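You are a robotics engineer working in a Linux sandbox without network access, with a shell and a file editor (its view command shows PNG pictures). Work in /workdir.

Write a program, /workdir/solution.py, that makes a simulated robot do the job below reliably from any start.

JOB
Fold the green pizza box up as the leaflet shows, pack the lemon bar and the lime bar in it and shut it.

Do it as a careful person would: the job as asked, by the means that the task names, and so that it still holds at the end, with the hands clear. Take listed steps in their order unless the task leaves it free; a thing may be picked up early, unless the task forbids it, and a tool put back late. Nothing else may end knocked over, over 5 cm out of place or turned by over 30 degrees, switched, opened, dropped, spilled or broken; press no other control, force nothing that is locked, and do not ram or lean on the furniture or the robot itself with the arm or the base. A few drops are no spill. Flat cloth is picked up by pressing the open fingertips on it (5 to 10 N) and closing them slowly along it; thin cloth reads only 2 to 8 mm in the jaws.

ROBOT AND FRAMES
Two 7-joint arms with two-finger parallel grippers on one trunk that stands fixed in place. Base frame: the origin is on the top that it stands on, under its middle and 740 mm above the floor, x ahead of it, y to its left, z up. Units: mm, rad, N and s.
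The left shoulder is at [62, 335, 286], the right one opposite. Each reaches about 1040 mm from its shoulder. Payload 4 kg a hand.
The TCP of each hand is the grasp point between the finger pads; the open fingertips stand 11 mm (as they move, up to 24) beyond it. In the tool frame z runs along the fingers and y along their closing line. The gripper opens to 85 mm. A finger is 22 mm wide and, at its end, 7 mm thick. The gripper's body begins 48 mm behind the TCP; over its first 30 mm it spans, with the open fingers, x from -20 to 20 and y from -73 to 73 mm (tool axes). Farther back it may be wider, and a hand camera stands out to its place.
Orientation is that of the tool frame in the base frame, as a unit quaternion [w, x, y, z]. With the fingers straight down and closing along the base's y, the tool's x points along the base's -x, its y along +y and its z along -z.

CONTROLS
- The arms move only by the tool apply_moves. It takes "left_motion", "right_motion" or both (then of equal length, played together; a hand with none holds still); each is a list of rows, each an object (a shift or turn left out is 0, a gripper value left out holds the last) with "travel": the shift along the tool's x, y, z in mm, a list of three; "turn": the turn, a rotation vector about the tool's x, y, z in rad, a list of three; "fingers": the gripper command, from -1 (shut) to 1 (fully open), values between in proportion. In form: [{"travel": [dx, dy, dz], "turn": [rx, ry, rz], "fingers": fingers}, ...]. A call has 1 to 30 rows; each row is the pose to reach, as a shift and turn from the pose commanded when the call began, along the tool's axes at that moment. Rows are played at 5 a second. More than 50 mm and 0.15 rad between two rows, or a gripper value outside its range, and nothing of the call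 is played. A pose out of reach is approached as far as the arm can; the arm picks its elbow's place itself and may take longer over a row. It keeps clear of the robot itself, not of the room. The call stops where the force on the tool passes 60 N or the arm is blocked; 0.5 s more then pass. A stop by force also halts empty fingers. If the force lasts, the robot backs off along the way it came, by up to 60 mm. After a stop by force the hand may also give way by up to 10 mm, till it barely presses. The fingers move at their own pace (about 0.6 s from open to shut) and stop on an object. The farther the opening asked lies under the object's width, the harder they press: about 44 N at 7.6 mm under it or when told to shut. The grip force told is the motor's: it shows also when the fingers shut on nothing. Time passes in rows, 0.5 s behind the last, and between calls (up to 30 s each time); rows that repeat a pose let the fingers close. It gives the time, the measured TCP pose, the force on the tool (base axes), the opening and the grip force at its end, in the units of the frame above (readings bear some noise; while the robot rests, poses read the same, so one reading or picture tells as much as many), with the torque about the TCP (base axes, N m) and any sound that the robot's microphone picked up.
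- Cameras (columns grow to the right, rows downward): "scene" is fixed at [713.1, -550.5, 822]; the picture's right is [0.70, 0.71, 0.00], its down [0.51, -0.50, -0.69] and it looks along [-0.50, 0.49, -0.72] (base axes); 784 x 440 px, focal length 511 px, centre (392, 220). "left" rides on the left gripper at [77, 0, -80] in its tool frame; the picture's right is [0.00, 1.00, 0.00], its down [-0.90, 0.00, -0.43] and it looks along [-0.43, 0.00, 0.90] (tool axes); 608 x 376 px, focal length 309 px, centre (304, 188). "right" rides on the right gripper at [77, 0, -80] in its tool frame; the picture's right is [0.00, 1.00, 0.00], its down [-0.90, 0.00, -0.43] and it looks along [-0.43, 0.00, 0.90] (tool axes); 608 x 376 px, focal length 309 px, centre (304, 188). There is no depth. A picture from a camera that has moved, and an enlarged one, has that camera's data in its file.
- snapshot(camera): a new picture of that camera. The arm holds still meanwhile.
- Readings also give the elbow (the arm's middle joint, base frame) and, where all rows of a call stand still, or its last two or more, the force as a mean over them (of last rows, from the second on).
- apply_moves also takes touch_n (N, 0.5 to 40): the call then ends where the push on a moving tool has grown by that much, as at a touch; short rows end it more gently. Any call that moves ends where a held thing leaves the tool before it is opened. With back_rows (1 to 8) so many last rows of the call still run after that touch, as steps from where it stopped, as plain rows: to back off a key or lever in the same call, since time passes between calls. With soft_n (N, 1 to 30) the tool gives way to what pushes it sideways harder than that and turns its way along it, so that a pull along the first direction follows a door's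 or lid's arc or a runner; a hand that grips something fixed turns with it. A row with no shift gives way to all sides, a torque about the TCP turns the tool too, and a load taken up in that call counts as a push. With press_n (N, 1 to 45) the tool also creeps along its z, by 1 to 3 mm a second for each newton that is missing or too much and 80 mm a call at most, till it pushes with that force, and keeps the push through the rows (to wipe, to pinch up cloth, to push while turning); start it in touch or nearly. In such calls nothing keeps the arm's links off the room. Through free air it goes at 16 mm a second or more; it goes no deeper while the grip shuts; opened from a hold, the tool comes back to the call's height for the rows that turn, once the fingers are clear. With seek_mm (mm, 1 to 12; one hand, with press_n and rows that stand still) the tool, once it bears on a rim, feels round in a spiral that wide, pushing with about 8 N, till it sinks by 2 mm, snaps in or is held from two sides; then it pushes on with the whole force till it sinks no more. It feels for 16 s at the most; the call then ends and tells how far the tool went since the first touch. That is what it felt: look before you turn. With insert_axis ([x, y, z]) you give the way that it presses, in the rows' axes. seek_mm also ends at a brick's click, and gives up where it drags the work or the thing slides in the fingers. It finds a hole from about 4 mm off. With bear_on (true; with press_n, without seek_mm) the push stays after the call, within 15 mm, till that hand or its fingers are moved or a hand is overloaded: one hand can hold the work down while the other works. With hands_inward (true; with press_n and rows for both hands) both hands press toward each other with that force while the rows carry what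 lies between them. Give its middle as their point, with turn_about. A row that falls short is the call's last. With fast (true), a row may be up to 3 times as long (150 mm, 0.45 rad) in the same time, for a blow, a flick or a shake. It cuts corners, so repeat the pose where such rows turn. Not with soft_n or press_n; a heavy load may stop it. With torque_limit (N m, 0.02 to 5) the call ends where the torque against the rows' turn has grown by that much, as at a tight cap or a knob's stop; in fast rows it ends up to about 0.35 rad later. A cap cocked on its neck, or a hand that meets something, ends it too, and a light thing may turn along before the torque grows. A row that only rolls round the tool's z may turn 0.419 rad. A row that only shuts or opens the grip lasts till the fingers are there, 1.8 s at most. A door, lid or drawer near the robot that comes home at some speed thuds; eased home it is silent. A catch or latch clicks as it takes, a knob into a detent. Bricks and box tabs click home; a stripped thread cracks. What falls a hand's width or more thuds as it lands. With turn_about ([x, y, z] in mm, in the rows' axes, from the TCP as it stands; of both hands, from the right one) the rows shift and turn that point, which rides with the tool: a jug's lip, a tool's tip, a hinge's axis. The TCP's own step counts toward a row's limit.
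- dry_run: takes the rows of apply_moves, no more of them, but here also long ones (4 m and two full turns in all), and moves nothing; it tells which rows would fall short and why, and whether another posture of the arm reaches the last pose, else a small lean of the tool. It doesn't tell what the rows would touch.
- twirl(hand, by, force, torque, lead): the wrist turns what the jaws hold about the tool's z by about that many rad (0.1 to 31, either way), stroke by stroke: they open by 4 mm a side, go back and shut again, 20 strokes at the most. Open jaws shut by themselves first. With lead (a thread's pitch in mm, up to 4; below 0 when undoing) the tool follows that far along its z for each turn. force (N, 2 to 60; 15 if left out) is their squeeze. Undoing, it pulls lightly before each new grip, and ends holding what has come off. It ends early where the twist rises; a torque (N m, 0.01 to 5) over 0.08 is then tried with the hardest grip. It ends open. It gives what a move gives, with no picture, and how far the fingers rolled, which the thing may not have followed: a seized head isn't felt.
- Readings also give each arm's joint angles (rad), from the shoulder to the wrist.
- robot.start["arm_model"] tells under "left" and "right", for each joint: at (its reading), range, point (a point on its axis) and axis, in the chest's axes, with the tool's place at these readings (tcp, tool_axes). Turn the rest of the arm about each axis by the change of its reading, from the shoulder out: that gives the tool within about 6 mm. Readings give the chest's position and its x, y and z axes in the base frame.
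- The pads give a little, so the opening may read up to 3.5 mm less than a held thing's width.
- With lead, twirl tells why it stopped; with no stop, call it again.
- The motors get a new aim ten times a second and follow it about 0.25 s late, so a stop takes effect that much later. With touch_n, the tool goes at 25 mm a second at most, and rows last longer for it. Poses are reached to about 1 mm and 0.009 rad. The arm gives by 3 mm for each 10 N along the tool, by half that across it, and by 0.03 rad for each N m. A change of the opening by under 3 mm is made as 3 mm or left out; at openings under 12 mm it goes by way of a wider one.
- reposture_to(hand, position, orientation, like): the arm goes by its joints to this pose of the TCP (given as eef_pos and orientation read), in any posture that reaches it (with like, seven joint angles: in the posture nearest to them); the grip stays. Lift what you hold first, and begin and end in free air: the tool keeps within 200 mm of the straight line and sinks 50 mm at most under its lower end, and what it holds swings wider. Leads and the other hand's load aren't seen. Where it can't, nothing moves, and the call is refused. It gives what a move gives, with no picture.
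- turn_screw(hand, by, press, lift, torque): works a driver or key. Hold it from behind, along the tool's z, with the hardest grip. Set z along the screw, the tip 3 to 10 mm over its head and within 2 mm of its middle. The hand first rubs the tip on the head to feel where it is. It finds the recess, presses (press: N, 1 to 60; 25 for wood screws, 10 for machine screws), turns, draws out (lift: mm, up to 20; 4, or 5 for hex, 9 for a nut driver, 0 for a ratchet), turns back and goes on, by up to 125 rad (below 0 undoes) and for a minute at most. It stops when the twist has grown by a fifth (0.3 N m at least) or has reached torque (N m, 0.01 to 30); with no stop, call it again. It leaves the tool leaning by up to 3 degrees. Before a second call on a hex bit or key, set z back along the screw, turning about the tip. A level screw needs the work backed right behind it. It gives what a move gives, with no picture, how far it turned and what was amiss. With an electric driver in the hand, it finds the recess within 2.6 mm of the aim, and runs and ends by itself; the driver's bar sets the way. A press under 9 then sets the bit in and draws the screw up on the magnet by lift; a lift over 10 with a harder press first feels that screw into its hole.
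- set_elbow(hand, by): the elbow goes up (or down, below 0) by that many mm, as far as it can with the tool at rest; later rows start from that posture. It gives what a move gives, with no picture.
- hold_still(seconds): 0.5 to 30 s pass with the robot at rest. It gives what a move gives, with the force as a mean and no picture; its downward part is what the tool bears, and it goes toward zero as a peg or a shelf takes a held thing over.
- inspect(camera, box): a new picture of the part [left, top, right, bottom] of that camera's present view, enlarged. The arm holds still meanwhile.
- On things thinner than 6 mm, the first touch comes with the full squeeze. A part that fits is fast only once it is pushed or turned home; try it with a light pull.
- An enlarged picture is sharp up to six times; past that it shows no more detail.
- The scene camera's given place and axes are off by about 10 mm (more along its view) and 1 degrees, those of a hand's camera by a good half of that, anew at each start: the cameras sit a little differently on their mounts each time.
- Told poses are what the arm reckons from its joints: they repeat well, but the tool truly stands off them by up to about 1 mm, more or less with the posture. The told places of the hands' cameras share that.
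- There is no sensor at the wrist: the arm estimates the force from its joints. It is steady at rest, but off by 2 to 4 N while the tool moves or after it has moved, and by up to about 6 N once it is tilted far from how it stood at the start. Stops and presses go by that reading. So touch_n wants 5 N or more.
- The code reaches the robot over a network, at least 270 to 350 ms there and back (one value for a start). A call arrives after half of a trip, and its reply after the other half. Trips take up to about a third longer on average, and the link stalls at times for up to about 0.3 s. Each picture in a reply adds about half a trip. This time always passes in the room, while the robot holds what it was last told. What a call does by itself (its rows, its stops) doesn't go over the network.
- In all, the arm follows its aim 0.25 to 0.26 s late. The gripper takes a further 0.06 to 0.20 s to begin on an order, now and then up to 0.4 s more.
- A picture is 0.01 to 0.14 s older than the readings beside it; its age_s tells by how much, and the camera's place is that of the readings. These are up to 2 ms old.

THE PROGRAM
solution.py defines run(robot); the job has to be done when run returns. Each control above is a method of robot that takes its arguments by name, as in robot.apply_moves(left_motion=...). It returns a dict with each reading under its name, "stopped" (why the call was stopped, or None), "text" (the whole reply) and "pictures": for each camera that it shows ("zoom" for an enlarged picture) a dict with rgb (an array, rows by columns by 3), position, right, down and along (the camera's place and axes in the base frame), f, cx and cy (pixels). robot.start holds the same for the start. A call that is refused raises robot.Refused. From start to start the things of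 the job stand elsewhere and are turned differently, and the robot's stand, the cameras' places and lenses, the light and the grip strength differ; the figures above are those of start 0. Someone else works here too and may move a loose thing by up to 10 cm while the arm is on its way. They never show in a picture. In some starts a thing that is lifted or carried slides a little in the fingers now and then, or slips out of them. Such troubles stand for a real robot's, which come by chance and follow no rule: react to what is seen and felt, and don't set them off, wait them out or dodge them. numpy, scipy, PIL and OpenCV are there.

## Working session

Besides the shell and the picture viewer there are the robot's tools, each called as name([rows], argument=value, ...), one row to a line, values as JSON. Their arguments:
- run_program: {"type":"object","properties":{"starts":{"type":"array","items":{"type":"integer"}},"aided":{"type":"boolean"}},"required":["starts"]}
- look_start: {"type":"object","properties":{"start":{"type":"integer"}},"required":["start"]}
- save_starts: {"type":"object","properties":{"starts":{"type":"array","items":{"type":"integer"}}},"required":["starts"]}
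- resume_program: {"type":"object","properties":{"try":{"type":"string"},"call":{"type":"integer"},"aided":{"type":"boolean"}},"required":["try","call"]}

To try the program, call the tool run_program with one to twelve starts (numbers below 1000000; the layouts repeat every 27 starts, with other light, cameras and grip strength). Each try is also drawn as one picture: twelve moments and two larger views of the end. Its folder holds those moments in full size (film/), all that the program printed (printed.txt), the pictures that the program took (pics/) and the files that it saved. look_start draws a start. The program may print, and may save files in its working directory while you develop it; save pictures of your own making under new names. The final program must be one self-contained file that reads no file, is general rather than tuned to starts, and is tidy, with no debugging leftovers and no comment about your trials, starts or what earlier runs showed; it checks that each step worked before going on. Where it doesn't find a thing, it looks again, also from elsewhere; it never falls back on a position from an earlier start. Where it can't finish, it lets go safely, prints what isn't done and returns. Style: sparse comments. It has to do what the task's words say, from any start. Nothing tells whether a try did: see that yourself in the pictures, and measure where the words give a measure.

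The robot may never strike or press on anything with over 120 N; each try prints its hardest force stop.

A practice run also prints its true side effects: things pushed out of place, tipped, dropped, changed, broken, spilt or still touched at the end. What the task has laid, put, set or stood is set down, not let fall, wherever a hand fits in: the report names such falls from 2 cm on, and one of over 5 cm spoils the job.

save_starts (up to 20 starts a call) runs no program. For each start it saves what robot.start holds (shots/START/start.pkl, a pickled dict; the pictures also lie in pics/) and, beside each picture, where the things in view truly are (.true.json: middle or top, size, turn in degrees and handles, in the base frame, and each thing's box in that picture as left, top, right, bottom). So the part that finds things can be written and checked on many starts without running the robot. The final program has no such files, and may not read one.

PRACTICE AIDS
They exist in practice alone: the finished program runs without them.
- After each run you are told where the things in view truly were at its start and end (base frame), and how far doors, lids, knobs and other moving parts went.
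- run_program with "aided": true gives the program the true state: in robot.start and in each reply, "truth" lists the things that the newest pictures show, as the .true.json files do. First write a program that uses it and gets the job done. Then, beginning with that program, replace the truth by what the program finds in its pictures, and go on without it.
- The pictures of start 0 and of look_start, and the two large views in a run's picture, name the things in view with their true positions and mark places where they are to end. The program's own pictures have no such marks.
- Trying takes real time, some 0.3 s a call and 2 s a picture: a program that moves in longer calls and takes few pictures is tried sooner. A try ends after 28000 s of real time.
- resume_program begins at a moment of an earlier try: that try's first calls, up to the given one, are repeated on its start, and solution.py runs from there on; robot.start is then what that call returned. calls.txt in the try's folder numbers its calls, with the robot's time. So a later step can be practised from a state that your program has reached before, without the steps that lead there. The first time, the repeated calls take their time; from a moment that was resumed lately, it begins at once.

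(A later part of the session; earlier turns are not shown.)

```bash
cd /workdir; cat src/d_jobs.py | head -c 29900
```

```text
# ---------------------------------------------------------------- the steps of the job, in the box frame

HOVER = 144.0
SIDES, WINGS = ([(kind, sx) for sx in (-1, 1)] for kind in ("side", "wing"))
EARS = [("ear", sx, sy) for sx in (-1, 1) for sy in (-1, 1)]
SIDES_UP = {**dict.fromkeys(SIDES, 92), **dict.fromkeys(EARS, -35)}
EARS_IN = {**dict.fromkeys(SIDES, 89), **dict.fromkeys(EARS, 90)}
TRAY = {**EARS_IN, "front": 90, "rim": 81, "inner": 98}
LID_READY = {**TRAY, **dict.fromkeys(WINGS, 61), "flap": 100}
OPEN_BOX = {**LID_READY, "back": 40}
SHUT_BOX = {**LID_READY, **dict.fromkeys(WINGS, 88), "back": 90, "lid": 90}


class Way(NamedTuple):
    """A manner in which one hand can play its part: key poses from hovering on, and what the step makes its rows from."""
    poses: list
    at: object
    cost: float
    line: float = 0.0
    footing: tuple = ()


def over(pose):
    return pose.raised(max(HOVER - pose.p[2], 50))


def toward(heading, length):
    return length * np.array([cos(heading), sin(heading)])


def stances(leans):
    """Tool orientations that lean about one of their own axes only, so that the pads bear on a face or an edge."""
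    for heading in range(0, 360, 45):
        yield tool(heading), 0.0
        for lean, way in itertools.product(leans, range(0, 360, 90)):
            yield tool(heading, toward(heading + way, lean)), (lean / 20) ** 2


def holders(places, angles, leans=(10, 18)):
    """Ways to press the card onto the table at one of the places (x, y, cost, line)."""
    walls = cKDTree(box_points(angles, 6))
    for (x, y, cost, line), (R, strain) in itertools.product(places, stances(leans)):
        q = tip_at(x, y, CARD, R)
        centres, radii = balls_of([q])
        if (walls.query(centres[0, 4:])[0] - radii[4:]).min() > 3:
            yield Way([over(q), q], q, cost + 0.6 * strain, line, (x, y, 0))


class Step:
    """parts: the ways for each hand; shapes: the box as it passes; watch: hinge -> range to look for it in afterwards."""
    watch = {}

    def follows(self, angles):
        return {}


class Fold(Step):
    """Lifts a panel by its edge and bends it well past upright, since the crease springs back."""

    def __init__(self, panel, hinge, length, before, bend, least, lines, holds):
        self.name, self.panel, self.hinge, self.length, self.bend, self.least = "folding up a " + (panel if panel == "flap" else panel[0]), panel, hinge, length, bend, least
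        self.ears = [ear for ear in EARS if panel == ("side", ear[1])]
        self.shapes = [{**before, panel: a, **dict.fromkeys(self.ears, b)} for a, b in ((20, 0), (55, 0), (90, -40))]
        self.watch = {panel: (0, 112), **dict.fromkeys(self.ears, (-60, 5))}
        places = [(*place([u, v, 0], hinge)[:2], abs(v) / 120, v) for u, v in holds]
        self.parts = [list(self.workers(lines)), list(holders(places, {**before, **dict.fromkeys(SIDES, 92)}))]

    def workers(self, lines):
        for v, heading, lean in itertools.product(lines, (0, 180), (0, -10, 10, -19, 19)):
            def at(u, z, v=v, heading=heading, lean=lean):
                R = tool(heading, (np.clip((z - 10 - u) / 3, 0, 10) * (z > 10), lean))
                return Pose([u, v, z + 6.5 * abs(sin(lean))] - R @ [-11 * cos(heading), 0, tip_reach(0)], R).placed(self.hinge)
            poses = [over(at(self.length + 5, 0)), at(self.length + 5, 0), at(-24, 3), at(*self.arc(80)), at(*self.arc(self.bend))]
            yield Way(poses, at, abs(v) / 150 + (lean / 18) ** 2, v)

    def arc(self, a):
        r = self.length - 9
        return r * cos(a) + 1.5 * sin(a), max(4, 1.5 + r * sin(a) - 1.5 * cos(a))

    def perform(self, angles, attempt, hand, holder):
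        at, length, now = hand.at, self.length, angles.get(self.panel, 0)
        holder.hold(38)
        if now < 45:
            table = hand.feel_table(lambda z: at(-24, z)) - 0.4 * attempt
            hand.go(15, at(-24, 8), at(length + 5, 8), at(length + 5, table))
            depth = hand.push(lambda d: at(length - d, table), 12)
            r = length - depth
            hand.go(12, *[at(r * cos(a), r * sin(a) + table) for a in (10, 20, 30)], at(length + 5, 22), at(length + 5, table))
            stroke, bend = [at(r, table), at(r - 1, 6), at(r - 4, 12), at(r - 9, 19)], self.bend
        else:
            hand.go(30, at(length + 5, 27))
            stroke, bend = [], self.bend + (6 if now > 0.8 * self.least else 0)
        hand.go(8, *stroke, *[at(*self.arc(a)) for a in np.linspace(42, bend, 11)])
        hand.arms.wait(5)
        hand.go(20, *[at(*self.arc(a)) for a in np.arange(bend - 25, 60, -25)], at(length - 5, 0.8 * length))

    def done(self, angles):
        return angles.get(self.panel, 0) >= self.least


class Ear(Step):
    """Sweeps an ear inward with the closed fingers, then sets its side upright again."""

    def __init__(self, panel):
        self.name, self.panel, (_, self.sx, self.sy) = "turning an ear in", panel, panel
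        self.shapes, self.watch = [SIDES_UP, EARS_IN], {panel: (-60, 125)}
        places = [(-42 * self.sx, 0, 0, 0), (0, -45 * self.sy, 0, 0), (0, 200 if self.sy < 0 else -125, 0.2, 0)]
        self.parts = [list(self.workers()), list(holders(places, EARS_IN, (12,)))]

    def workers(self):
        mirror = np.array([self.sx, self.sy])
        for R, strain in stances((12,)):
            tip, root = (np.array([[x, y, z] for x in (-11, 11) for y in (-half, half)]) @ R[:2].T * mirror for half, z in ((6.5, 0), (14, -34)))
            overhang = [(tip @ toward(a, 1)).min() - (root @ toward(a, 1)).min() for a in (15, 30, 45, 60)]

            def touch(point, normal, z, R=R, tip=tip, root=root):
                pads = np.r_[tip, tip + 0.85 * root.mean(0)]
                return tip_at(*mirror * (point + normal * (CARD / 2 - (pads @ normal).min())), z, R)

            def at(a, touch=touch):
                return touch([81, 78] + toward(a + 90, np.interp(a, [-40, 0], [36, 46])), toward(a, 1), np.interp(a, [-10, 60], [15, 25]))
            yield Way([over(at(-62)), at(-62), at(45), at(156)], (at, touch), strain + np.mean(np.maximum(overhang, 0)) / 3)

    def perform(self, angles, attempt, hand, holder):
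        (at, touch), now = hand.at, angles.get(self.panel, 0)
        holder.hold(32)
        start, bend = min(now - 27, 45), 155 + (7 if now > 70 else 0)
        hand.go(30, over(at(start)), at(start))
        hand.go(12, *[at(a) for a in np.linspace(start, bend, 14)])
        hand.arms.wait(3)
        hand.go(18, *[at(a) for a in (135, 115, 95, 75, 55)])
        push = lambda u, z: touch([SIDE_X + u, 45], toward(0, 1), z)
        hand.go(25, at(55).raised(45), push(18, 63), push(18, 33))
        hand.go(10, push(-1, 33), push(-1, 33), push(-1, 33), push(18, 33))

    def done(self, angles):
        return angles.get(self.panel, 0) >= 84


class LiftFront(Step):
    """Takes the whole front flap off the table by friction on its side edge."""
    name, shapes, watch = "lifting the front wall", [{**EARS_IN, "front": a} for a in (12, 50)], {"front": (0, 60)}

    def __init__(self):
        ways = []
        for sx, heading, lean in itertools.product((-1, 1), (0, 180), (0, -8, 8, -14, 14)):
            def at(d, a, z=0.0, sx=sx, R=tool(heading, (0, lean)), edge=-11 * cos(heading)):
                return tip_at(71.6 + d, -END_Y - 92 * cos(a), z + 92 * sin(a), R, edge).mirrored(sx)
            ways.append(Way([over(at(8, 0)), at(8, 0), at(-18, 0), at(-6, 50)], at, (lean / 16) ** 2, 0, (50 * sx, -170, 0)))
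        self.parts = [ways, list(holders([(0, -10, 0, 0), (0, 30, 0.3, 0)], EARS_IN))]

    def perform(self, angles, attempt, hand, holder):
        at = hand.at
        holder.hold(38)
        table = hand.feel_table(lambda z: at(-18, 0, z)) - 0.4 * attempt
        depth = 5 + 1.5 * attempt
        hand.go(12, at(-18, 0, 7), at(5, 0, 7), at(5, 0, table))
        hand.go(6, at(1 - depth, 0, table))
        hand.go(11, *[at(-depth, a) for a in (10, 20, 35, 50)])
        hand.arms.wait(1.5)
        hand.go(20, at(8, 50))

    def done(self, angles):
        return angles.get("front", 0) >= 13


class Roll(Step):
    """Stands the front wall up, wipes its rim over and draws the inner wall down against the ears."""
    name, watch = "rolling the front wall over", {"front": (0, 95), "rim": (0, 95), "inner": (0, 120)}
    shapes = [{**EARS_IN, "front": a} for a in (20, 55)]

    def __init__(self):
        ways = []
        for x, heading, lean in itertools.product((-20, 20), (270, 90), (0, -8, 8)):
            def at(u, z, x=x, R=tool(heading, (lean, 0)), edge=11 * sin(heading)):
                return tip_at(x, -END_Y - u, z, R, edge)
            ways.append(Way([over(at(115, 0)), at(115, 15), at(0, 80), at(-60, 45), at(-19, 28)], at, (lean / 10) ** 2))
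        self.parts = [ways, list(holders([(x, y, 0, 0) for x in (-30, 30) for y in (58, 170)], EARS_IN))]

    def follows(self, angles):
        return {"front": 90, "rim": 74, "inner": 105}

    def perform(self, angles, attempt, hand, holder):
        at = hand.at
        holder.hold(35)
        hand.go(30, at(115, 15))
        if angles["front"] < 35:
            hand.go(10, *[at(108 * cos(a), 80 * sin(a)) for a in (18, 35, 45, 55, 65, 75, 85)], at(1.5, 80))
        else:
            hand.go(10, at(50, 15), at(20, 32), at(3, 40), at(1.5, 70))
        hand.go(6, *[at(-1.5 * cos(a) - 28 * sin(a), 52.5 + 28 * cos(a) - 1.5 * sin(a)) for a in range(15, 76, 15)], at(-56, 64))
        hand.go(4, at(-54, 54), at(-44, 49), at(-37, 44), at(-31, 39), at(-26, 34), at(-22, 30), at(-19, 28))
        hand.arms.wait(3)
        hand.go(10, at(-42, 28), at(-60, 45))

    def done(self, angles):
        return angles["front"] > 80 and angles.get("rim", 0) + angles.get("inner", 0) > 160


class Lock(Step):
    """Presses on the rim till both tabs have clicked into their slots."""
    name, shapes = "locking the front wall", [TRAY]

    def __init__(self):
        presses = [(lambda x, z, R=R: tip_at(x, 5 - END_Y, z, R), strain) for R, strain in stances((10,)) if abs(R[1, 2]) < 0.01]
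        self.parts = [[Way([over(at(0, 50)), at(-40, 50), at(40, 50)], at, strain) for at, strain in presses]]
        self.clicks = self.rounds = 0

    def follows(self, angles):
        return {name: TRAY[name] for name in Roll.watch}

    def perform(self, angles, attempt, hand):
        self.rounds = attempt + 1
        for x in (0, -40, 40):
            hand.go(30, hand.at(x, 64))
            for z in range(52, 36, -3):
                self.clicks = hand.arms.heard.count("click")
                if self.clicks > 1 or hand.force()[2] > 30:
                    break
                hand.go(4, hand.at(x, z))
            hand.go(12, hand.at(x, 64))
            if self.clicks > 1:
                break

    def done(self, angles):
        return self.clicks > 1 or self.rounds > 1


def pinches(wall):
    """Ways to hold a standing wall between the pads."""
    hinge = (0, 3.5 - END_Y, -90) if wall == "front" else (SIDE_X * wall[1], 0, 90 - 90 * wall[1])
    for v, heading, lean in itertools.product((-42, 0, 42), (90, 270), (0, -10, 10, -20, 20)):
        q = Pose(np.array([0, v, 43.0]), tool(heading, (0, lean)), 30).placed(hinge)
        yield Way([over(q), q], q, abs(v) / 200 + (lean / 22) ** 2)


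class RaiseBack(Step):
    """One hand tips the tray so that the other gets behind the lid's end and swings lid and back wall up."""
    name, watch = "raising the back wall", {"back": (0, 70)}
    shapes = [{**LID_READY, "back": a} for a in (8, 30, 60, 90)]

    def __init__(self):
        ways = []
        for x, heading, lean in itertools.product((-20, 20), (90, 270), (0, -8, 8, -16, 16)):
            def at(u, z, x=x, R=tool(heading, (lean, 12)), edge=-11 * sin(heading)):
                return Pose(np.array([x, END_Y + u, z]) - R @ [edge, 0, tip_reach(0) - 14], R)
            ways.append(Way([over(at(225, 43)), at(225, 43), at(*self.arc(50)), at(*self.arc(95))], at, (lean / 20) ** 2))
        self.parts = [ways, list(pinches("front"))]

    @staticmethod
    def arc(a):
        return 202 * cos(a) + 1.5 * sin(a), 1.5 + 202 * sin(a)

    def perform(self, angles, attempt, hand, holder):
        at, grip, foot = hand.at, holder.at.opened(2), np.array([0, -83, 0])
        tipped = lambda a: Pose(foot + turn([a, 0, 0]) @ (grip.p - foot), turn([a, 0, 0]) @ grip.R, 2)
        holder.pinch()
        hand.go(30, at(225, 43))
        holder.go(5, *map(tipped, (3, 6, 9)))
        hand.go(6, at(198.5 - 1.5 * attempt, 43))
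        holder.go(5, *map(tipped, (6, 3, 0)))
        hand.go(20, *[at(*self.arc(a)) for a in (18, 25, 35, 45, 55, 65, 75, 85, 95)])
        hand.arms.wait(5)
        hand.go(20, *[at(*self.arc(a)) for a in range(80, 29, -10)], at(215, 100))
        holder.go(10, *[holder.at] * 3)

    def done(self, angles):
        return angles.get("back", 0) > 25


def bar_grips():
    """Ways to hold a bar by its long sides, in its own frame."""
    for heading, lean in itertools.product((0, 180), (0, -10, 10, -20, 20)):
        q = tip_at(0, 0, 7, tool(heading, (lean, 0)), w=46).opened(66)
        yield Way([over(q), q], q, (lean / 22) ** 2)


BAR_GRIPS, BAR_HOLD = list(bar_grips()), 41


class Pack(Step):
    """Sets a bar down in the tray."""
    name, shapes = "packing the bars", [OPEN_BOX]

    def __init__(self, y):
        self.slot = np.array([0, y, 0.0])
        self.parts = [[way._replace(poses=[q.opened(54).raised(CARD).placed(self.slot) for q in way.poses]) for way in BAR_GRIPS]]

    def spot(self, box):
        return np.r_[place(self.slot, box)[:2], box[2]]

    def holds(self, box, bar):
        corners = unplace(place(bar_points(200), bar), box) - self.slot
        return (abs(corners[:, :2]) < [SIDE_X, BAR[1] / 2 + 16]).all()


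def lid_point(back, lid, along, inward):
    """y and z of a point given along the lid from its hinge and inward from its plane."""
    return np.array([END_Y, CARD / 2]) + toward(back, WALL) + toward(back + lid, along) + toward(back + lid + 90, inward)


class LowerLid(Step):
    """Both hands squeeze the wings inward and carry the lid by them till they stick between the sides."""
    name, watch = "bringing the lid down", {"back": (30, 100), "lid": (0, 92)}
    shapes = [{**LID_READY, "back": a, "lid": b} for a, b in ((40, 0), (70, 0), (90, 40))]
    COURSE = ((50, 0, 0), (60, 0, 0), (70, 0, 0), (80, 5, 0), (88, 10, 0), (90, 20, 0), (90, 28, 5), (90, 36, 10), (90, 44, 12),
              (90, 52, 12), (90, 60, 12), (90, 68, 12), (90, 76, 12))

    def __init__(self):
        self.parts = [list(self.squeezers(sx)) for sx in (-1, 1)]

    def squeezers(self, sx):
        for heading, out, lean in itertools.product((0, 180), (12, 4), (0, -10, 10)):
            def at(x, back, lid, ahead=0, R=tool(heading, (out, lean)), edge=-11 * cos(heading)):
                y, z = lid_point(back, lid, 122, 24)
                return Pose(np.array([x, y - ahead, z]) - R @ [edge, 0, tip_reach(0)], R).mirrored(sx)
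            poses = [at(110, 40, 0).raised(55), at(110, 40, 0), at(66, 40, 0), at(66, 90, 20), at(66, 90, 76, 12), at(95, 90, 76, 12)]
            yield Way(poses, at, (lean / 12) ** 2 + (12 - out) / 12)

    def follows(self, angles):
        return {"back": 88, "lid": 58, **dict.fromkeys(WINGS, 88)}

    def perform(self, angles, attempt, *hands):
        def both(step, *course):
            hands[0].together(hands[1], step, *([hand.at(*point) for point in course] for hand in hands))

        back, lid = angles["back"], angles.get("lid", 0)
        both(30, (110, back, lid))
        both(8, (66, back, lid))
        both(11, *[(66, *point) for point in self.COURSE if point[0] + point[1] > back + lid + 4])
        hands[0].arms.wait(5)
        both(8, (95, *self.COURSE[-1]))

    def done(self, angles):
        return angles.get("back", 0) + angles.get("lid", 0) > 135


class PressLid(Step):
    """Presses the lid home with one finger."""
    name, watch, shapes = "shutting the lid", {"lid": (20, 95)}, [SHUT_BOX]

    def __init__(self):
        ways = []
        for R, strain in stances((12,)):
            def at(a, R=R):
                y, z = lid_point(90, a, 122, -CARD / 2)
                return tip_at(0, y, z + 8 * cos(a), R)
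            ways.append(Way([at(40).raised(20), at(60), at(92)], at, strain))
        self.parts = [ways]

    def follows(self, angles):
        return {name: SHUT_BOX[name] for name in ("back", "lid", *WINGS)}

    def perform(self, angles, attempt, hand):
        hand.touch(18, 8, *map(hand.at, (50, 62, 70, 76, 82, 87, 90, 92)))
        hand.arms.wait(5)
        hand.go(6, hand.pose().raised(12))

    def done(self, angles):
        return angles.get("back", 0) + angles.get("lid", 0) > 174


SIDE_HOLDS = [(-121, -50), (-121, 0), (-121, 50), (-85, -62), (-85, 62)]


def stages():
    """The leaflet's order; the steps of one stage may come in any order."""
    return [
        [Fold(("side", sx), (SIDE_X * sx, 0, 90 - 90 * sx), WALL, {}, 165, 86, (-50, 0, 50), SIDE_HOLDS) for sx in (-1, 1)],
        [Ear(ear) for ear in EARS],
        [LiftFront()], [Roll()], [Lock()],
        [Fold(("wing", sx), (LID_X * sx, 215, 90 - 90 * sx), FLAP, TRAY, 110, 52, (-22, 35), [(-112, v) for v in (-45, 0, 45)]) for sx in (-1, 1)],
        [Fold("flap", (0, FLAP_Y, 90), FLAP, {**LID_READY, "flap": 0}, 175, 96, (-35, 0, 35), [(-110, v) for v in (-35, 0, 35)])],
        [RaiseBack()], [Pack(44)], [Pack(-19)], [LowerLid()], [PressLid()],
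    ]
```

```bash
cd /workdir; cat src/f_pilot.py | head -c 29900
```

```text
# ---------------------------------------------------------------- finding ways through the room

def polar(hand, pose):
    """Bearing and distance of the wrist from the shoulder, height, roll and lean: moves in these keep the joints in range."""
    _, wrist, roll, _ = arm_shape(hand, pose.p, pose.R)
    d = wrist - shoulder(hand)
    return np.r_[angle_of(d[0], d[1]), norm(d[:2]), pose.p[2], roll, stance(pose.R)[1]]


def polar_course(hand, corners):
    """Places and orientations of the rows that lead through polar corners."""
    course = []
    for a, b in zip(corners, corners[1:]):
        d, out = b - a, max(a[1], b[1]) + 120
        swing = np.radians(abs(d[0])) * out + abs(d[1]) + np.radians(norm(d[4:])) * WRIST
        n = int(np.ceil(max(np.hypot(swing, d[2]) / 44, (abs(d[0] + d[3]) + norm(d[4:])) / 7.6)))
        course += [a + d * k / n for k in range(1, n + 1)]
    course = np.array(course or corners[-1:])
    R = tool(course[:, 0] + course[:, 3], course[:, 4:])
    return np.c_[shoulder(hand)[:2] + toward(course[:, 0], course[:, 1]).T + WRIST * R[:, :2, 2], course[:, 2]], R


def sweep(hand, a, b):
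    return [Pose(p, R, b.w) for p, R in zip(*polar_course(hand, [polar(hand, a), polar(hand, b)]))]


def arrays(poses):
    return np.array([q.p for q in poses]), np.array([q.R for q in poses]), max(q.w for q in poses)


def bodies(hand, poses):
    return body(hand, *arrays(poses))


def perches(room, hand):
    """Poses well above the table from which a hand can look on or keep out of the way."""
    bearing, out, z, roll = np.mgrid[-108:109:12, 130:500:60, 240:331:90, -135:136:45].reshape(4, -1)
    p, R = np.c_[shoulder(hand)[:2] + toward(bearing, out).T, z], tool(bearing + roll)
    balls, radii, slack, _ = body(hand, p, R, 0)
    usable = (slack > 25) & ((room.gap(balls) - radii).min(1) > 30)
    return p[usable], R[usable], balls[usable], radii


class Flight:
    """A search for the legs that take the hands to their goals one at a time. A state gives each hand's polar place."""

    def __init__(self, pilot, goals, movers):
        self.pilot, self.movers, self.chance = pilot, movers, np.random.default_rng(1)
        ends = pilot.arms.aim, {**pilot.arms.aim, **goals}
        self.w = {h: max(end[h].w for end in ends) for h in HANDS}
        self.start, self.end = ({h: tuple(polar(h, end[h])) for h in HANDS} for end in ends)
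        self.funnels = {h: [(end[h].p, max(-20, self.gaps(h, *arrays([end[h]])[:2], state)[0] - 3))
                            for end, state in zip(ends, (self.start, self.end))] for h in HANDS}

    def body(self, hand, p, R):
        balls, radii, slack, _ = body(hand, p, R, self.w[hand])
        load = self.pilot.load.get(hand, np.zeros((0, 3)))
        return np.concatenate([balls, p[:, None] + load @ R.swapaxes(1, 2)], 1), np.r_[radii, np.zeros(len(load))], slack

    def gaps(self, hand, p, R, state):
        """Room round the arm at each pose; none where the joints can't take it."""
        balls, radii, slack = self.body(hand, p, R)
        other = self.body(OTHER[hand], *polar_course(OTHER[hand], np.array([state[OTHER[hand]]])))
        gap = np.minimum(self.pilot.room.gap(balls), self.pilot.things.query(balls, distance_upper_bound=110)[0]) - radii
        return np.where(slack > -4, np.minimum(gap.min(1), ball_gap(balls, radii, *other[:2]) - 6), -99)

    def leg(self, hand, state, goal, lifts):
        best, loaded = (np.inf, None), hand in self.pilot.load
        for lift in (None, *lifts):
            corners = np.array([state[hand], state[hand], goal, goal])
            corners[1:3, 2] = corners[1:3, 2] if lift is None else corners[:, 2].max() + lift
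            p, R = polar_course(hand, corners)
            cost = 0.08 * len(p) + 0.3 * cramped(hand, p, R).sum() + loaded * p[:, 2].max() / 80
            if cost < best[0]:
                gaps = self.gaps(hand, p, R, state)
                least = np.min([np.minimum(6, gap + norm(p - end) / 20) for end, gap in self.funnels[hand]], 0)
                cost += (np.clip(1 - gaps / (16 if loaded else 35), 0, 1) ** 2).sum() if (gaps > least).all() else np.inf
                best = min(best, (cost, (hand, p, R)), key=first)
        return best

    def legs(self, a, b, lifts=()):
        options = []
        for order in itertools.permutations(h for h in HANDS if a[h] != b[h]):
            state, total, legs = dict(a), 0, []
            for hand in order:
                cost, leg = self.leg(hand, state, b[hand], lifts) if total < np.inf else (total, None)
                state[hand], total, legs = b[hand], total + cost, legs + [leg]
            options.append((total, legs))
        return min(options, key=first)

    def wander(self, state):
        hand = self.chance.choice(self.movers)
        corners = np.array([self.start[hand], self.end[hand], state[hand]])
        via = corners[self.chance.integers(3, size=6), range(6)] + self.chance.normal(0, [22, 110, 0, 25, 3, 3])
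        via[2] = self.chance.choice([90, 120, 160, 200] if hand in self.pilot.load else [HOVER, HOVER, 240, 330, 400])
        return {**state, hand: tuple(via)}

    def search(self):
        """Tries the direct courses; if they are blocked or tight, grows chains of random states from both ends."""
        best, trees = self.legs(self.start, self.end, (0, 30, 60, 110, 180)), ([[self.start]], [[self.end]])
        for k in range(1500):
            if best[0] < 7 + k / 25:
                break
            grown, other = trees[k % 2], trees[1 - k % 2]
            chain = min((grown[i] for i in self.chance.integers(len(grown), size=2)), key=len)
            chain = chain + [self.wander(chain[-1])]
            if self.legs(*chain[-2:])[0] < np.inf:
                grown.append(chain)
                for far in (other[0], other[self.chance.integers(len(other))]):
                    if self.legs(chain[-1], far[-1])[0] < np.inf:
                        states = (chain + far[::-1])[::-1 if k % 2 else 1]
                        costs, legs = zip(*map(self.legs, states, states[1:]))
                        best = min(best, (sum(costs), sum(legs, [])), key=first)
        if best[0] == np.inf:
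            raise NoWay("there is no clear way for the hands")
        return best[1]


class Pilot:
    """Moves the hands between the things; load holds the points of a carried bar in the tool frame."""

    def __init__(self, arms, room):
        self.arms, self.room, self.things, self.load = arms, room, None, {}
        self.perches = {h: perches(room, h) for h in HANDS}

    def perch(self, hand, sight=None, busy=()):
        """A pose near the present one that sees the points of sight and is clear of the other hand's busy poses."""
        p, R, balls, radii = self.perches[hand]
        now = self.arms.aim[hand]
        roll = arm_shape(hand, p, R)[2] - arm_shape(hand, now.p, now.R)[2]
        cost = (norm(p - now.p) + 3 * abs(roll)) / 2500 + 0.8 * cramped(hand, p, R) + np.maximum(-SIDE[hand] * p[:, 1], 0) / 200
        if sight is None:
            cost += abs(SIDE[hand] * p[:, 1] - 520) / 300 + abs(p[:, 0] - 380) / 600 - p[:, 2] / 600
        else:
            seen = ((sight - p[:, None]) @ R - LENS) @ turn([0, -LENS_TILT, 0])
            up, across = seen[..., 0] / seen[..., 2], seen[..., 1] / seen[..., 2]
            cost += p[:, 2] / 900 - 2 * ((abs(across) < 0.92) & (up < 0.57) & (up > -0.15)).mean(1)
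        other, best = bodies(OTHER[hand], busy)[:2] if busy else None, (np.inf, 0)
        for k in np.argsort(cost):
            if cost[k] > best[0]:
                break
            best = min(best, (cost[k] + (3 * strain(ball_gap(balls[k], radii, *other).min() - 10, 70) if busy else 0), k))
        if best[0] == np.inf:
            raise NoWay("one hand finds no place clear of the other")
        return Pose(p[best[1]], R[best[1]], now.w if hand in self.load else 0)

    def bring(self, goals, free=HANDS):
        """Takes the hands to their goals; free hands may be sent out of the way, or aside to be untwisted."""
        self.fly(goals, free)
        twisted = [h for h in goals if h in free and self.arms.twisted(h)]
        if twisted:
            self.fly({h: self.perch(h) for h in free}, free)
            for h in twisted:
                self.arms.reposture(h, self.arms.aim[h])
            self.fly(goals, free)

    def fly(self, goals, free):
        widths = {h: q.w for h, q in {**self.arms.aim, **goals}.items()}
        legs = [(h, [Pose(*row, widths[h]) for row in zip(p, R)]) for h, p, R in Flight(self, goals, sorted({*goals, *free})).search()]
        while legs:
            batch = dict([legs.pop(0)])
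            if legs and legs[0][0] not in batch and self.apart(dict([*batch.items(), legs[0]])):
                batch.update([legs.pop(0)])
            self.arms.must(batch, 48, carrying=bool(self.load))
        for hand in goals:
            self.arms.settle([hand])
            if hand not in self.load:
                self.arms.mend_elbow(hand)

    @staticmethod
    def apart(rows):
        n = max(map(len, rows.values()))
        left, right = (bodies(h, rows[h] + rows[h][-1:] * (n - len(rows[h]))) for h in HANDS)
        gaps = ball_gap(*left[:2], *right[:2])
        return gaps.min() > min(30, gaps[0] - 3, gaps[-1] - 3)

    def rise(self, hands):
        tops = {h: self.arms.aim[h].raised(max(HOVER - self.arms.aim[h].p[2], 30)) for h in hands}
        self.arms.must({h: [q] for h, q in tops.items()}, 35)
        self.arms.settle(hands)


class Hand:
    """One hand in its part of a step; it takes and gives poses in the box's frame."""

    def __init__(self, pilot, name, way, spot):
        self.pilot, self.arms, self.name, self.at, self.spot = pilot, pilot.arms, name, way.at, spot

    def placed(self, poses):
        return [q.placed(self.spot) for q in poses]

    def go(self, step, *poses):
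        self.arms.must({self.name: self.placed(poses)}, step)

    def together(self, other, step, poses, other_poses):
        self.arms.must({self.name: self.placed(poses), other.name: self.placed(other_poses)}, step)

    def touch(self, force, step, *poses):
        """Whether the hand met that force on its way."""
        return self.arms.play({self.name: between([self.arms.aim[self.name], *self.placed(poses)], step)}, touch_n=force) is not None

    def pose(self):
        p, R, w = self.arms.pose(self.name)
        return Pose(unplace(p, self.spot), yaw(-self.spot[2]) @ R, self.arms.aim[self.name].w)

    def force(self):
        return self.arms.force(self.name) @ yaw(self.spot[2])

    def travel(self, pose):
        self.pilot.rise([self.name])
        self.pilot.bring({self.name: over(pose).placed(self.spot)}, free=())
        self.go(30, pose)

    def ease_onto(self, pose, depth):
        rows = between([self.arms.aim[self.name], *self.placed([pose.raised(7)])], 28)
        self.arms.must({self.name: rows + between(self.placed([pose.raised(7), pose.raised(-depth)]), 6)}, 30)

    def hold(self, force, pose=None):
        self.ease_onto(pose or self.at, 6)
        self.arms.bear_on(self.name, force)

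    def feel_table(self, at):
        """The height to ask for so that the fingertip just clears the table, felt on the card."""
        self.ease_onto(at(CARD), 4.5)
        return self.pose().p[2] - at(CARD - 0.4).p[2] + 0.2

    def push(self, at, force):
        """How deep to aim for that force."""
        idle, outward, depth = self.force(), at(0).p - at(1).p, 6.0
        for _ in range(3):
            self.go(6, at(depth))
            lack = force - (self.force() - idle) @ outward
            depth += np.clip(lack / 1.5, 0, 6)
            if lack < 3:
                break
        return depth

    def pinch(self):
        self.go(25, self.at)
        self.arms.grip(self.name, 1)
```

```bash
cd /workdir; cat src/g_job.py | head -c 29900; cat t_aid.py
```

```text
# ---------------------------------------------------------------- the job

BARS = ("lemon", "lime")
SURVEYS = ([((140, 180, 500), 180), ((400, 150, 520), -90), ((330, 200, 460), 0), ((250, 430, 480), 90)],
           [((200, 600, 500), 90), ((480, 380, 500), 0), ((480, 150, 480), 0), ((230, 150, 560), -90)])


def low_points(shapes, ways, spots):
    """Where the box and the hands come down to a bar's height."""
    points = [box_points(shape, 20) for shape in shapes]
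    for way in ways:
        centres, radii = balls_of(between(way.poses, 20))
        low = centres[..., 2] - radii < BAR[2] + 8
        points += [centres[low] + np.outer((low * radii)[low], [*toward(a, 1), 0]) for a in range(0, 360, 90)]
    points = np.vstack(points)
    return place_all(points[points[:, 2] < 45] * [1, 1, 0], np.array(spots)).reshape(-1, 3)


def moved(a, b):
    return norm(a[:2] - b[:2]) + 2 * abs(wrap(a[2] - b[2], 180))


class Job:
    def __init__(self, robot):
        self.arms, self.mounts = Arms(robot), {h: np.zeros(6) for h in HANDS}
        self.order = stages()
        self.left, self.tries = frozenset(itertools.chain(*self.order)), collections.Counter()
        self.pilot, self.spot, self.angles, self.bars, self.packed = None, None, {}, {}, {}

    def work(self):
        self.survey()
        for _ in range(70):
            if not self.left:
                return
            try:
                self.advance()
            except (Trouble, self.arms.robot.Refused) as trouble:
                self.recover(trouble)

    def recover(self, trouble):
        self.tries["mishaps"] += 1
        if self.tries["mishaps"] > 8 or isinstance(trouble, DeadEnd):
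            raise trouble
        self.let_go()
        self.look()

    def advance(self):
        for _, step, station, roles in self.plan.choices(self.left, self.spot, self.bars.values(), bool(self.walls())):
            if station is None:
                return self.pack(step) if isinstance(step, Pack) else self.do(step, roles)
            drag = self.find_drag(station)
            if drag:
                return self.drag(*drag)
        raise DeadEnd("the hands can't get at the box for " + self.plan.pending(self.left)[0].name)

    # ---- looking

    def shoot(self):
        balls = robot_balls(self.arms.last, {h: self.arms.pose(h) for h in HANDS})
        return [View(self.arms.robot.snapshot(camera=h)["pictures"][h], self.mounts[h], balls) for h in HANDS]

    def survey(self):
        arms, views = self.arms, []
        tops = {}
        for h, q in arms.aim.items():
            ups = [q.opened(0).raised(d) for d in range(0, max(1, int(410 - q.p[2])), 10)]
            tops[h] = [ups[0]] + [u for u in ups if arm_shape(h, u.p, u.R @ yaw(180))[3] > 20][-1:]
        with contextlib.suppress(Trouble):
            arms.must(tops, 45)
        for tour in SURVEYS * 2:
            for point, heading in tour:
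                poses = {h: lens_at(np.multiply(point, [1, SIDE[h], 1]), heading * SIDE[h]) for h in HANDS}
                if views:
                    arms.must({h: sweep(h, arms.aim[h], poses[h]) for h in HANDS}, 45)
                else:
                    for h in sorted(HANDS, key=lambda h: SIDE[h] * arms.aim[h].p[1]):
                        arms.reposture(h, poses[h])
                views = views[-11:] + self.shoot()
            if self.make_out(views):
                self.plan = Plan(self.room, self.spot, self.order)
                self.plan.reckon(self.bars.values())
                self.pilot = Pilot(arms, self.room)
                return self.note_things()
        raise DeadEnd("the flat box and both bars were not found")

    def make_out(self, views):
        spot = find_blank(views)
        if spot is None:
            return False
        fit = fit_box(views, spot, {}, mounts=list(self.mounts.values()), reaches=(12, 8, 5, 3, 2, 2))
        self.spot = np.r_[fit.spot[:2], wrap(fit.spot[2] - 90) + 90]
        self.bars = {name: find_bar(views, name) for name in BARS}
        if fit.share < 0.3 or any(bar is None for bar in self.bars.values()):
            return False
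        self.room = Room(views, self.spot, list(self.bars.values()))
        return True

    def note_things(self, without=None):
        bars = [place(bar_points(8), spot) for name, spot in {**self.bars, **self.packed}.items() if name != without]
        self.pilot.things = cKDTree(np.vstack([place(box_points(self.angles, 8), self.spot), *bars]))

    def look(self, step=None):
        pass

    # ---- folding and shifting

    def approach(self, goals, busy=()):
        """Hovers at the goals; tells whether everything still lies as it did."""
        before = [self.spot, *self.bars.values()]
        if len(goals) == 1:
            (hand, goal), = goals.items()
            goals = {**goals, OTHER[hand]: self.pilot.perch(OTHER[hand], place(box_points(self.angles, 60), self.spot), [goal, *busy])}
        self.pilot.bring(goals)
        self.look()
        hovering = all(norm(self.arms.aim[h].p - q.p) < 10 for h, q in goals.items())
        return hovering and len(before) == len(self.bars) + 1 and max(map(moved, before, [self.spot, *self.bars.values()])) < 9

    def do(self, step, roles):
        if self.tries[step] > 3:
            raise DeadEnd(step.name + " does not work")
        busy = [q.placed(self.spot) for way in roles.values() for q in way.poses]
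        if self.make_room(low_points(step.shapes, roles.values(), [self.spot])):
            return
        if self.approach({h: way.poses[0].placed(self.spot) for h, way in roles.items()}, busy):
            self.tries[step] += 1
            try:
                step.perform(self.angles, self.tries[step] - 1, *(Hand(self.pilot, h, way, self.spot) for h, way in roles.items()))
            except Trouble:
                self.let_go()
            self.pilot.rise(roles)
            self.look(step)
            if step.done(self.angles):
                self.left -= {step}

    def walls(self):
        if self.angles.get("lid", 0) > 20:
            return []
        front = ["front"] if self.angles.get("front", 0) > 80 else []
        return front + [side for side in SIDES if abs(self.angles.get(side, 0) - 90) < 9 and not self.packed]

    def find_drag(self, station):
        """Hand, way and the box's spots on a clear course to the station, or None."""
        options, box = [], cKDTree(box_points(self.angles, 8))
        for early in ((0, 0, 0), (1, 0, 0), (0, 1, 0), (0, 0, 1), (1, 1, 0)):
            corners = [self.spot, np.where(early, station, self.spot), station]
            spots = np.vstack([self.spot] + [np.linspace(a, b, int(moved(a, b) / 14) + 2)[1:] for a, b in zip(corners, corners[1:]) if moved(a, b)])
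            gap = box_gap(self.room, [self.angles], spots)
            if gap.min() > min(0, gap[0] - 1):
                for wall, hand in itertools.product(self.walls(), HANDS):
                    for way in pinches(wall):
                        centres, radii = balls_of(way.poses)
                        rolls = arm_shape(hand, place_all(way.at.p, spots), yaw(spots[:, 2]) @ way.at.R)[2]
                        if np.ptp(rolls) < 180 and (box.query(centres[:, 6:])[0] - radii[6:]).min() > 2:
                            cost = way_cost(self.room, hand, way, spots)[0].max() + len(spots) / 10 + float(strain(max(gap.min(), 0), 15))
                            options.append((cost, hand, way, spots))
        cost, *drag = min(options, key=first, default=[np.inf])
        return drag if cost < np.inf else None

    def drag(self, hand, way, spots):
        grip = way.at.opened(1).raised(1)
        if self.make_room(low_points([self.angles], [way], spots)):
            return
        if self.approach({hand: way.poses[0].placed(self.spot)}, [grip.placed(spot) for spot in spots[::3]] + [grip.placed(spots[-1])]):
            Hand(self.pilot, hand, way, self.spot).pinch()
            spots = spots + np.linspace(self.spot - spots[0], 0, len(spots))
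            self.arms.must({hand: [grip.placed(spot) for spot in spots]}, 20)
            self.spot = spots[-1]
            self.arms.grip(hand, way.at.w)
            self.pilot.rise([hand])
            self.look()

    # ---- the bars

    def make_room(self, points):
        """Puts a bar aside that lies among the points; tells whether there was one."""
        for name, spot in self.bars.items():
            if bar_gap(points, spot).min() < 14:
                self.park(name, points)
                return True
        return False

    def outlook(self):
        """What the steps to come will sweep, and the spots of the tray's slots when they are filled."""
        left, spot, shape, swept, slots = self.left, self.spot, self.angles, [np.zeros((0, 3))], []
        while any(isinstance(step, Pack) for step in left):
            choices = self.plan.choices(left, spot, self.bars.values(), left != self.left or bool(self.walls()))
            if not choices:
                break
            _, step, station, roles = choices[0]
            if station is not None:
                swept.append(low_points([shape], [], np.linspace(spot, station, 6)))
                spot = station
            swept.append(low_points(step.shapes, roles.values(), [spot]))
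            slots += [step.spot(spot)] if isinstance(step, Pack) else []
            left, shape = left - {step}, step.shapes[-1]
        return np.vstack(swept), slots

    def grip_costs(self, spots, lift=0.0, opening=66):
        """For each hand and each way to hold a bar: the cost with the bar at each of the spots."""
        costs = {}
        for hand, (i, way) in itertools.product(HANDS, enumerate(BAR_GRIPS)):
            way = way._replace(poses=[q.raised(lift).opened(opening) for q in way.poses])
            centres, radii = balls_of(way.poses[1:])
            gap = self.pilot.things.query(place_all(centres[0], spots), distance_upper_bound=80)[0] - radii
            costs[hand, i] = way_cost(self.room, hand, way, spots)[0] + strain(gap[:, 4:].min(1), 10) + strain(gap[:, :4].min(1) + 6, 6)
        return costs

    def park(self, name, points):
        """Sets a bar down clear of the points, and if it can be, where it may stay till it is packed."""
        swept, slots = self.outlook()
        packable = self.packable(slots)
        self.note_things(without=name)
        spots = np.mgrid[-60:500:20, -600:780:20, 0:180:30].reshape(3, -1).T.astype(float)
        spots = spots[self.room.support(spots) > 45]
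        outline = place_all(bar_points(25) * [1, 1, 0], spots)
        gap = np.minimum(cKDTree(points).query(outline, distance_upper_bound=60)[0], self.pilot.things.query(outline, distance_upper_bound=60)[0])
        gap = np.minimum.reduce([gap - 24, self.room.gap(outline) - 16, self.room.support(outline) - 16]).min(1)
        spots, outline, gap = spots[gap > 0], outline[gap > 0], gap[gap > 0]
        hindering = cKDTree(swept).query(outline, distance_upper_bound=60)[0].min(1) if len(swept) else 60
        puts, picks = self.grip_costs(spots), self.grip_costs(self.bars[name][None], self.floor(name))
        later = np.min([puts[key] + packable[key] for key in puts], 0)
        base = np.minimum(later, 8) + np.interp(hindering, [20, 45], [4, 0]) + strain(gap, 20) + norm(spots[:, :2] - self.bars[name][:2]) / 250
        costs = {key: base + picks[key] + puts[key] for key in puts}
        key = min(costs, key=lambda key: costs[key].min(initial=np.inf))
        if costs[key].min(initial=np.inf) == np.inf:
            raise DeadEnd(f"the {name} bar is in the way")
        goal = spots[costs[key].argmin()]
        self.carry(name, *key, lambda: goal, 0)

    def packable(self, slots):
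        """The cost of each way to hold a bar, in setting it into the tray."""
        ways = next(step for step in itertools.chain(*self.order) if isinstance(step, Pack)).parts[0]
        return {(h, i): way_cost(self.room, h, BAR_GRIPS[i], np.array(slots))[0].max() if slots else 0 for h in HANDS for i in range(len(ways))}

    def floor(self, name):
        return CARD if (abs(unplace(np.r_[self.bars[name][:2], 0], self.spot)[:2]) < END_Y).all() else 0

    def pack(self, step):
        slot, options = step.spot(self.spot), []
        for name in self.bars:
            self.note_things(without=name)
            picks, puts = self.grip_costs(self.bars[name][None], self.floor(name)), self.grip_costs(slot + [[0, 0, 0], [0, 0, 180]], CARD, 54)
            options += [(picks[key][0] + puts[key][k] + norm(slot[:2] - self.bars[name][:2]) / 400, name, key, k) for key in picks for k in (0, 1)]
        cost, name, key, k = min(options, key=first)
        self.tries[step] += 1
        if self.tries[step] > 6:
            raise DeadEnd(step.name + " does not work")
        if cost == np.inf:
            self.park(name, low_points(step.shapes, [], [self.spot]))
        elif self.carry(name, *key, lambda: step.spot(self.spot) + [0, 0, 180 * k], CARD) and step.holds(self.spot, self.bars[name]):
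            self.packed[name] = self.bars.pop(name)
            self.left -= {step}

    def carry(self, name, hand, i, goal, floor):
        """Carries a bar low over the table and sets it down; goal gives the spot."""
        arms, pilot, grip = self.arms, self.pilot, BAR_GRIPS[i].at
        self.note_things()
        busy = [q.placed(spot) for spot in (self.bars[name], goal()) for q in BAR_GRIPS[i].poses]
        if not self.approach({hand: over(grip).placed(self.bars[name])}, busy):
            return False
        pick = grip.raised(self.floor(name)).placed(self.bars[name])
        arms.must({hand: [pick.raised(35).opened(grip.w)]}, 30)
        arms.must({hand: [pick]}, 12)
        arms.grip(hand, BAR_HOLD)
        if not 40 < arms.width(hand) < 54 or arms.last[hand + "_gripper_force"] < 1.2:
            raise Trouble(f"the {name} bar was missed")
        self.note_things(without=name)
        pilot.load = {hand: (np.r_[bar_points(18), bar_points(18) * [1, 1, 0]] - grip.p) @ grip.R}
        self.held = name, hand, pick.opened(BAR_HOLD)
        arms.must({hand: [arms.aim[hand].raised(18)]}, 10, carrying=True)
        put = grip.opened(BAR_HOLD).raised(floor).placed(goal())
        pilot.bring({hand: put.raised(62 if floor else 18)}, free=[OTHER[hand]])
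        self.set_down(hand, put)
        self.bars[name] = goal()
        pilot.rise([hand])
        self.look()
        self.plan.reckon(self.bars.values())
        return True

    def set_down(self, hand, pose):
        self.arms.must({hand: [pose.raised(8)]}, 15, carrying=True)
        self.arms.must({hand: [pose]}, 4)
        self.pilot.load = {}
        self.arms.grip(hand, 54)

    def let_go(self):
        arms = self.arms
        if self.pilot and self.pilot.load:
            _, hand, pick = self.held
            with contextlib.suppress(Trouble):
                if arms.last[hand + "_gripper_force"] > 1.2:
                    self.pilot.bring({hand: pick.raised(18)}, free=[OTHER[hand]])
                    self.set_down(hand, pick)
            self.pilot.load = {}
        for h in HANDS:
            if 0 < arms.aim[h].w < 54:
                arms.grip(h, 32 if arms.aim[h].w < 32 else 54)
        low = [h for h in HANDS if arms.aim[h].p[2] < HOVER - 5]
        if low and self.pilot:
            self.pilot.rise(low)


def run(robot):
    job = Job(robot)
    try:
        job.work()
    except (Trouble, robot.Refused) as trouble:
        print("Stopped:", trouble)
    with contextlib.suppress(Trouble, robot.Refused):
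        job.let_go()
    if job.left:
        print("Not done:", ", ".join(dict.fromkeys(step.name for stage in job.order for step in stage if step in job.left)))
    else:
        print("The box is folded, holds both bars and is shut.")


# ---- dev patch: logs, saved views, truth
import pickle, time, traceback
OVERRIDE = True
LOG, SHOTS = [], []
NAMES = {'left side': ('side', -1), 'right side': ('side', 1), 'back wall': 'back', 'front wall': 'front', 'wall top': 'rim', 'inner wall': 'inner', 'lid': 'lid', 'lid flap': 'flap',
         'left lid wing': ('wing', -1), 'right lid wing': ('wing', 1), 'left back ear': ('ear', -1, 1), 'right back ear': ('ear', 1, 1), 'left front ear': ('ear', -1, -1), 'right front ear': ('ear', 1, -1)}
TRUTH = dict(angles={}, bars={}, spot=None, tilt={})
def short(k): return k if isinstance(k, str) else k[0][0] + ''.join('-+'[v > 0] for v in k[1:])
def label(st): return type(st).__name__ + (' ' + short(st.panel) if hasattr(st, 'panel') else '')
def I(v): return ' '.join(str(int(round(x))) for x in v)
def absorb(r):
    old = dict(TRUTH['angles']), TRUTH['spot'], dict(TRUTH['bars']); o = []
    for t in r.get('truth') or []:
        n = t['name']
        if n == 'green pizza box': TRUTH['spot'] = np.r_[t['centre'][:2], wrap(t['yaw'] - 90) + 90]; TRUTH['tilt']['box'] = t.get('tilt')
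        elif n[16:] in NAMES and 'now' in t: TRUTH['angles'][NAMES[n[16:]]] = t['now']
        elif n.endswith(' bar') and n[:-4] in BARS: TRUTH['bars'][n[:-4]] = np.r_[t['centre'][:2], wrap(t['yaw'] - 90, 180)]; TRUTH['tilt'][n] = (t.get('tilt'), t['centre'][2])
    o += [f'{short(k)}={v:.0f}' for k, v in TRUTH['angles'].items() if abs(v - old[0].get(k, 0)) > 0.9]
    if TRUTH['spot'] is not None and (old[1] is None or moved(old[1], TRUTH['spot']) > 0.9): o.append(f"box({I(TRUTH['spot'])})")
    o += [f"{k}({I(v)}){TRUTH['tilt'][k + ' bar']}" for k, v in TRUTH['bars'].items() if k not in old[2] or moved(old[2][k], v) > 1.5]
    return ' '.join(o)
class Spy:
    def __init__(s, robot): s.r, s.start, s.Refused, s.n = robot, robot.start, robot.Refused, 0; absorb(robot.start)
    def __getattr__(s, name):
        def call(**k):
            r = getattr(s.r, name)(**k); s.n += 1; t = absorb(r)
            o = f"  #{s.n} {r.get('time', 0):.0f}s {name[:5]}"
            if name != 'snapshot':
                for h in HANDS:
                    m = k.get(h + '_motion')
                    o += f" |{h[0]}" + (f"*{len(m)} p({I(r[h + '_eef_pos'])}) w{r[h + '_gripper_width']:.0f}/{r[h + '_gripper_force']:.0f}" if m else '') + f" F({I(r[h + '_contact_force'])})"
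                o += ' ' + ' '.join(l[:150] for l in r['text'].split('\n') if l and not l.startswith(('time', 'left_', 'right_', 'chest', 'pictures', 'left joints', 'right joints', 'stops so')))
            if name != 'snapshot' or t: LOG.append(o + (' T: ' + t if t else ''))
            return r
        return call
def spy_on(cls, name, f):
    g = getattr(cls, name)
    def h(self, *a, **k):
        LOG.append(f(self, *a, **k)); flush(); return g(self, *a, **k)
    setattr(cls, name, h)
def flush():
    open('log.txt', 'w').write('\n'.join(LOG) + '\n'); pickle.dump(SHOTS, open('shots.pkl', 'wb'))
def wayinfo(w):
    q = w.poses[1]; hd, ln = stance(q.R); return f'({I(q.p)}) h{hd:.0f} l({I(ln)})'
spy_on(Job, 'do', lambda s, st, roles: f"DO {label(st)} try{s.tries[st]} box({I(s.spot)}) " + ' '.join(f'{h}:{wayinfo(w)}' for h, w in roles.items()))
spy_on(Job, 'drag', lambda s, h, w, sp: f'DRAG {h} {wayinfo(w)} ({I(sp[0])})->({I(sp[-1])}) n{len(sp)}')
spy_on(Job, 'carry', lambda s, n, h, i, g, f: f'CARRY {n} {h} {i} ({I(s.bars[n])})->({I(g())})')
spy_on(Job, 'recover', lambda s, t: f'TROUBLE {t}')
spy_on(Job, 'let_go', lambda s: 'LETGO ' + traceback.format_exc()[-120:].replace('\n', ' '))
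_shoot = Job.shoot
def shoot(self):
    V = _shoot(self)
    SHOTS.append(dict(call=self.arms.robot.n, last={k: v for k, v in self.arms.last.items() if k not in ('pictures', 'truth')}, told=[(v.told, v.f, v.centre) for v in V],
                      mounts={h: m.copy() for h, m in self.mounts.items()}, spot=self.spot, angles=dict(self.angles), bars=dict(self.bars), packed=dict(self.packed),
                      step=getattr(self, 'watching', None), truth=pickle.loads(pickle.dumps(TRUTH))))
    return V
Job.shoot = shoot
_look = Job.look
def look(self, step=None):
    self.watching = step and label(step)
    if OVERRIDE:
        self.shoot()
        self.spot, self.angles = TRUTH['spot'].copy(), dict(TRUTH['angles'])
        self.bars = {k: TRUTH['bars'][k].copy() for k in self.bars}
        self.note_things()
    else:
        _look(self, step)
    o = 'SEE ' + (label(step) + ' ' + ' '.join(f'{short(k)}={self.angles.get(k, 0):.0f}' for k in step.watch) if step else '')
    if TRUTH['spot'] is not None and not OVERRIDE:
        o += f" err({np.round(self.spot - TRUTH['spot'], 1)}) " + ' '.join(f'{short(k)}:{self.angles.get(k, 0) - v:+.0f}' for k, v in TRUTH['angles'].items() if abs(self.angles.get(k, 0) - v) > 4)
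    if step or not OVERRIDE: LOG.append(o)
Job.look = look
_run = run
def run(robot):
    t = time.time()
    try: _run(Spy(robot))
    except Exception: LOG.append(traceback.format_exc()); print(traceback.format_exc(limit=-2)[-300:])
    finally: LOG.append(f'END real {time.time() - t:.0f}s'); flush()
```

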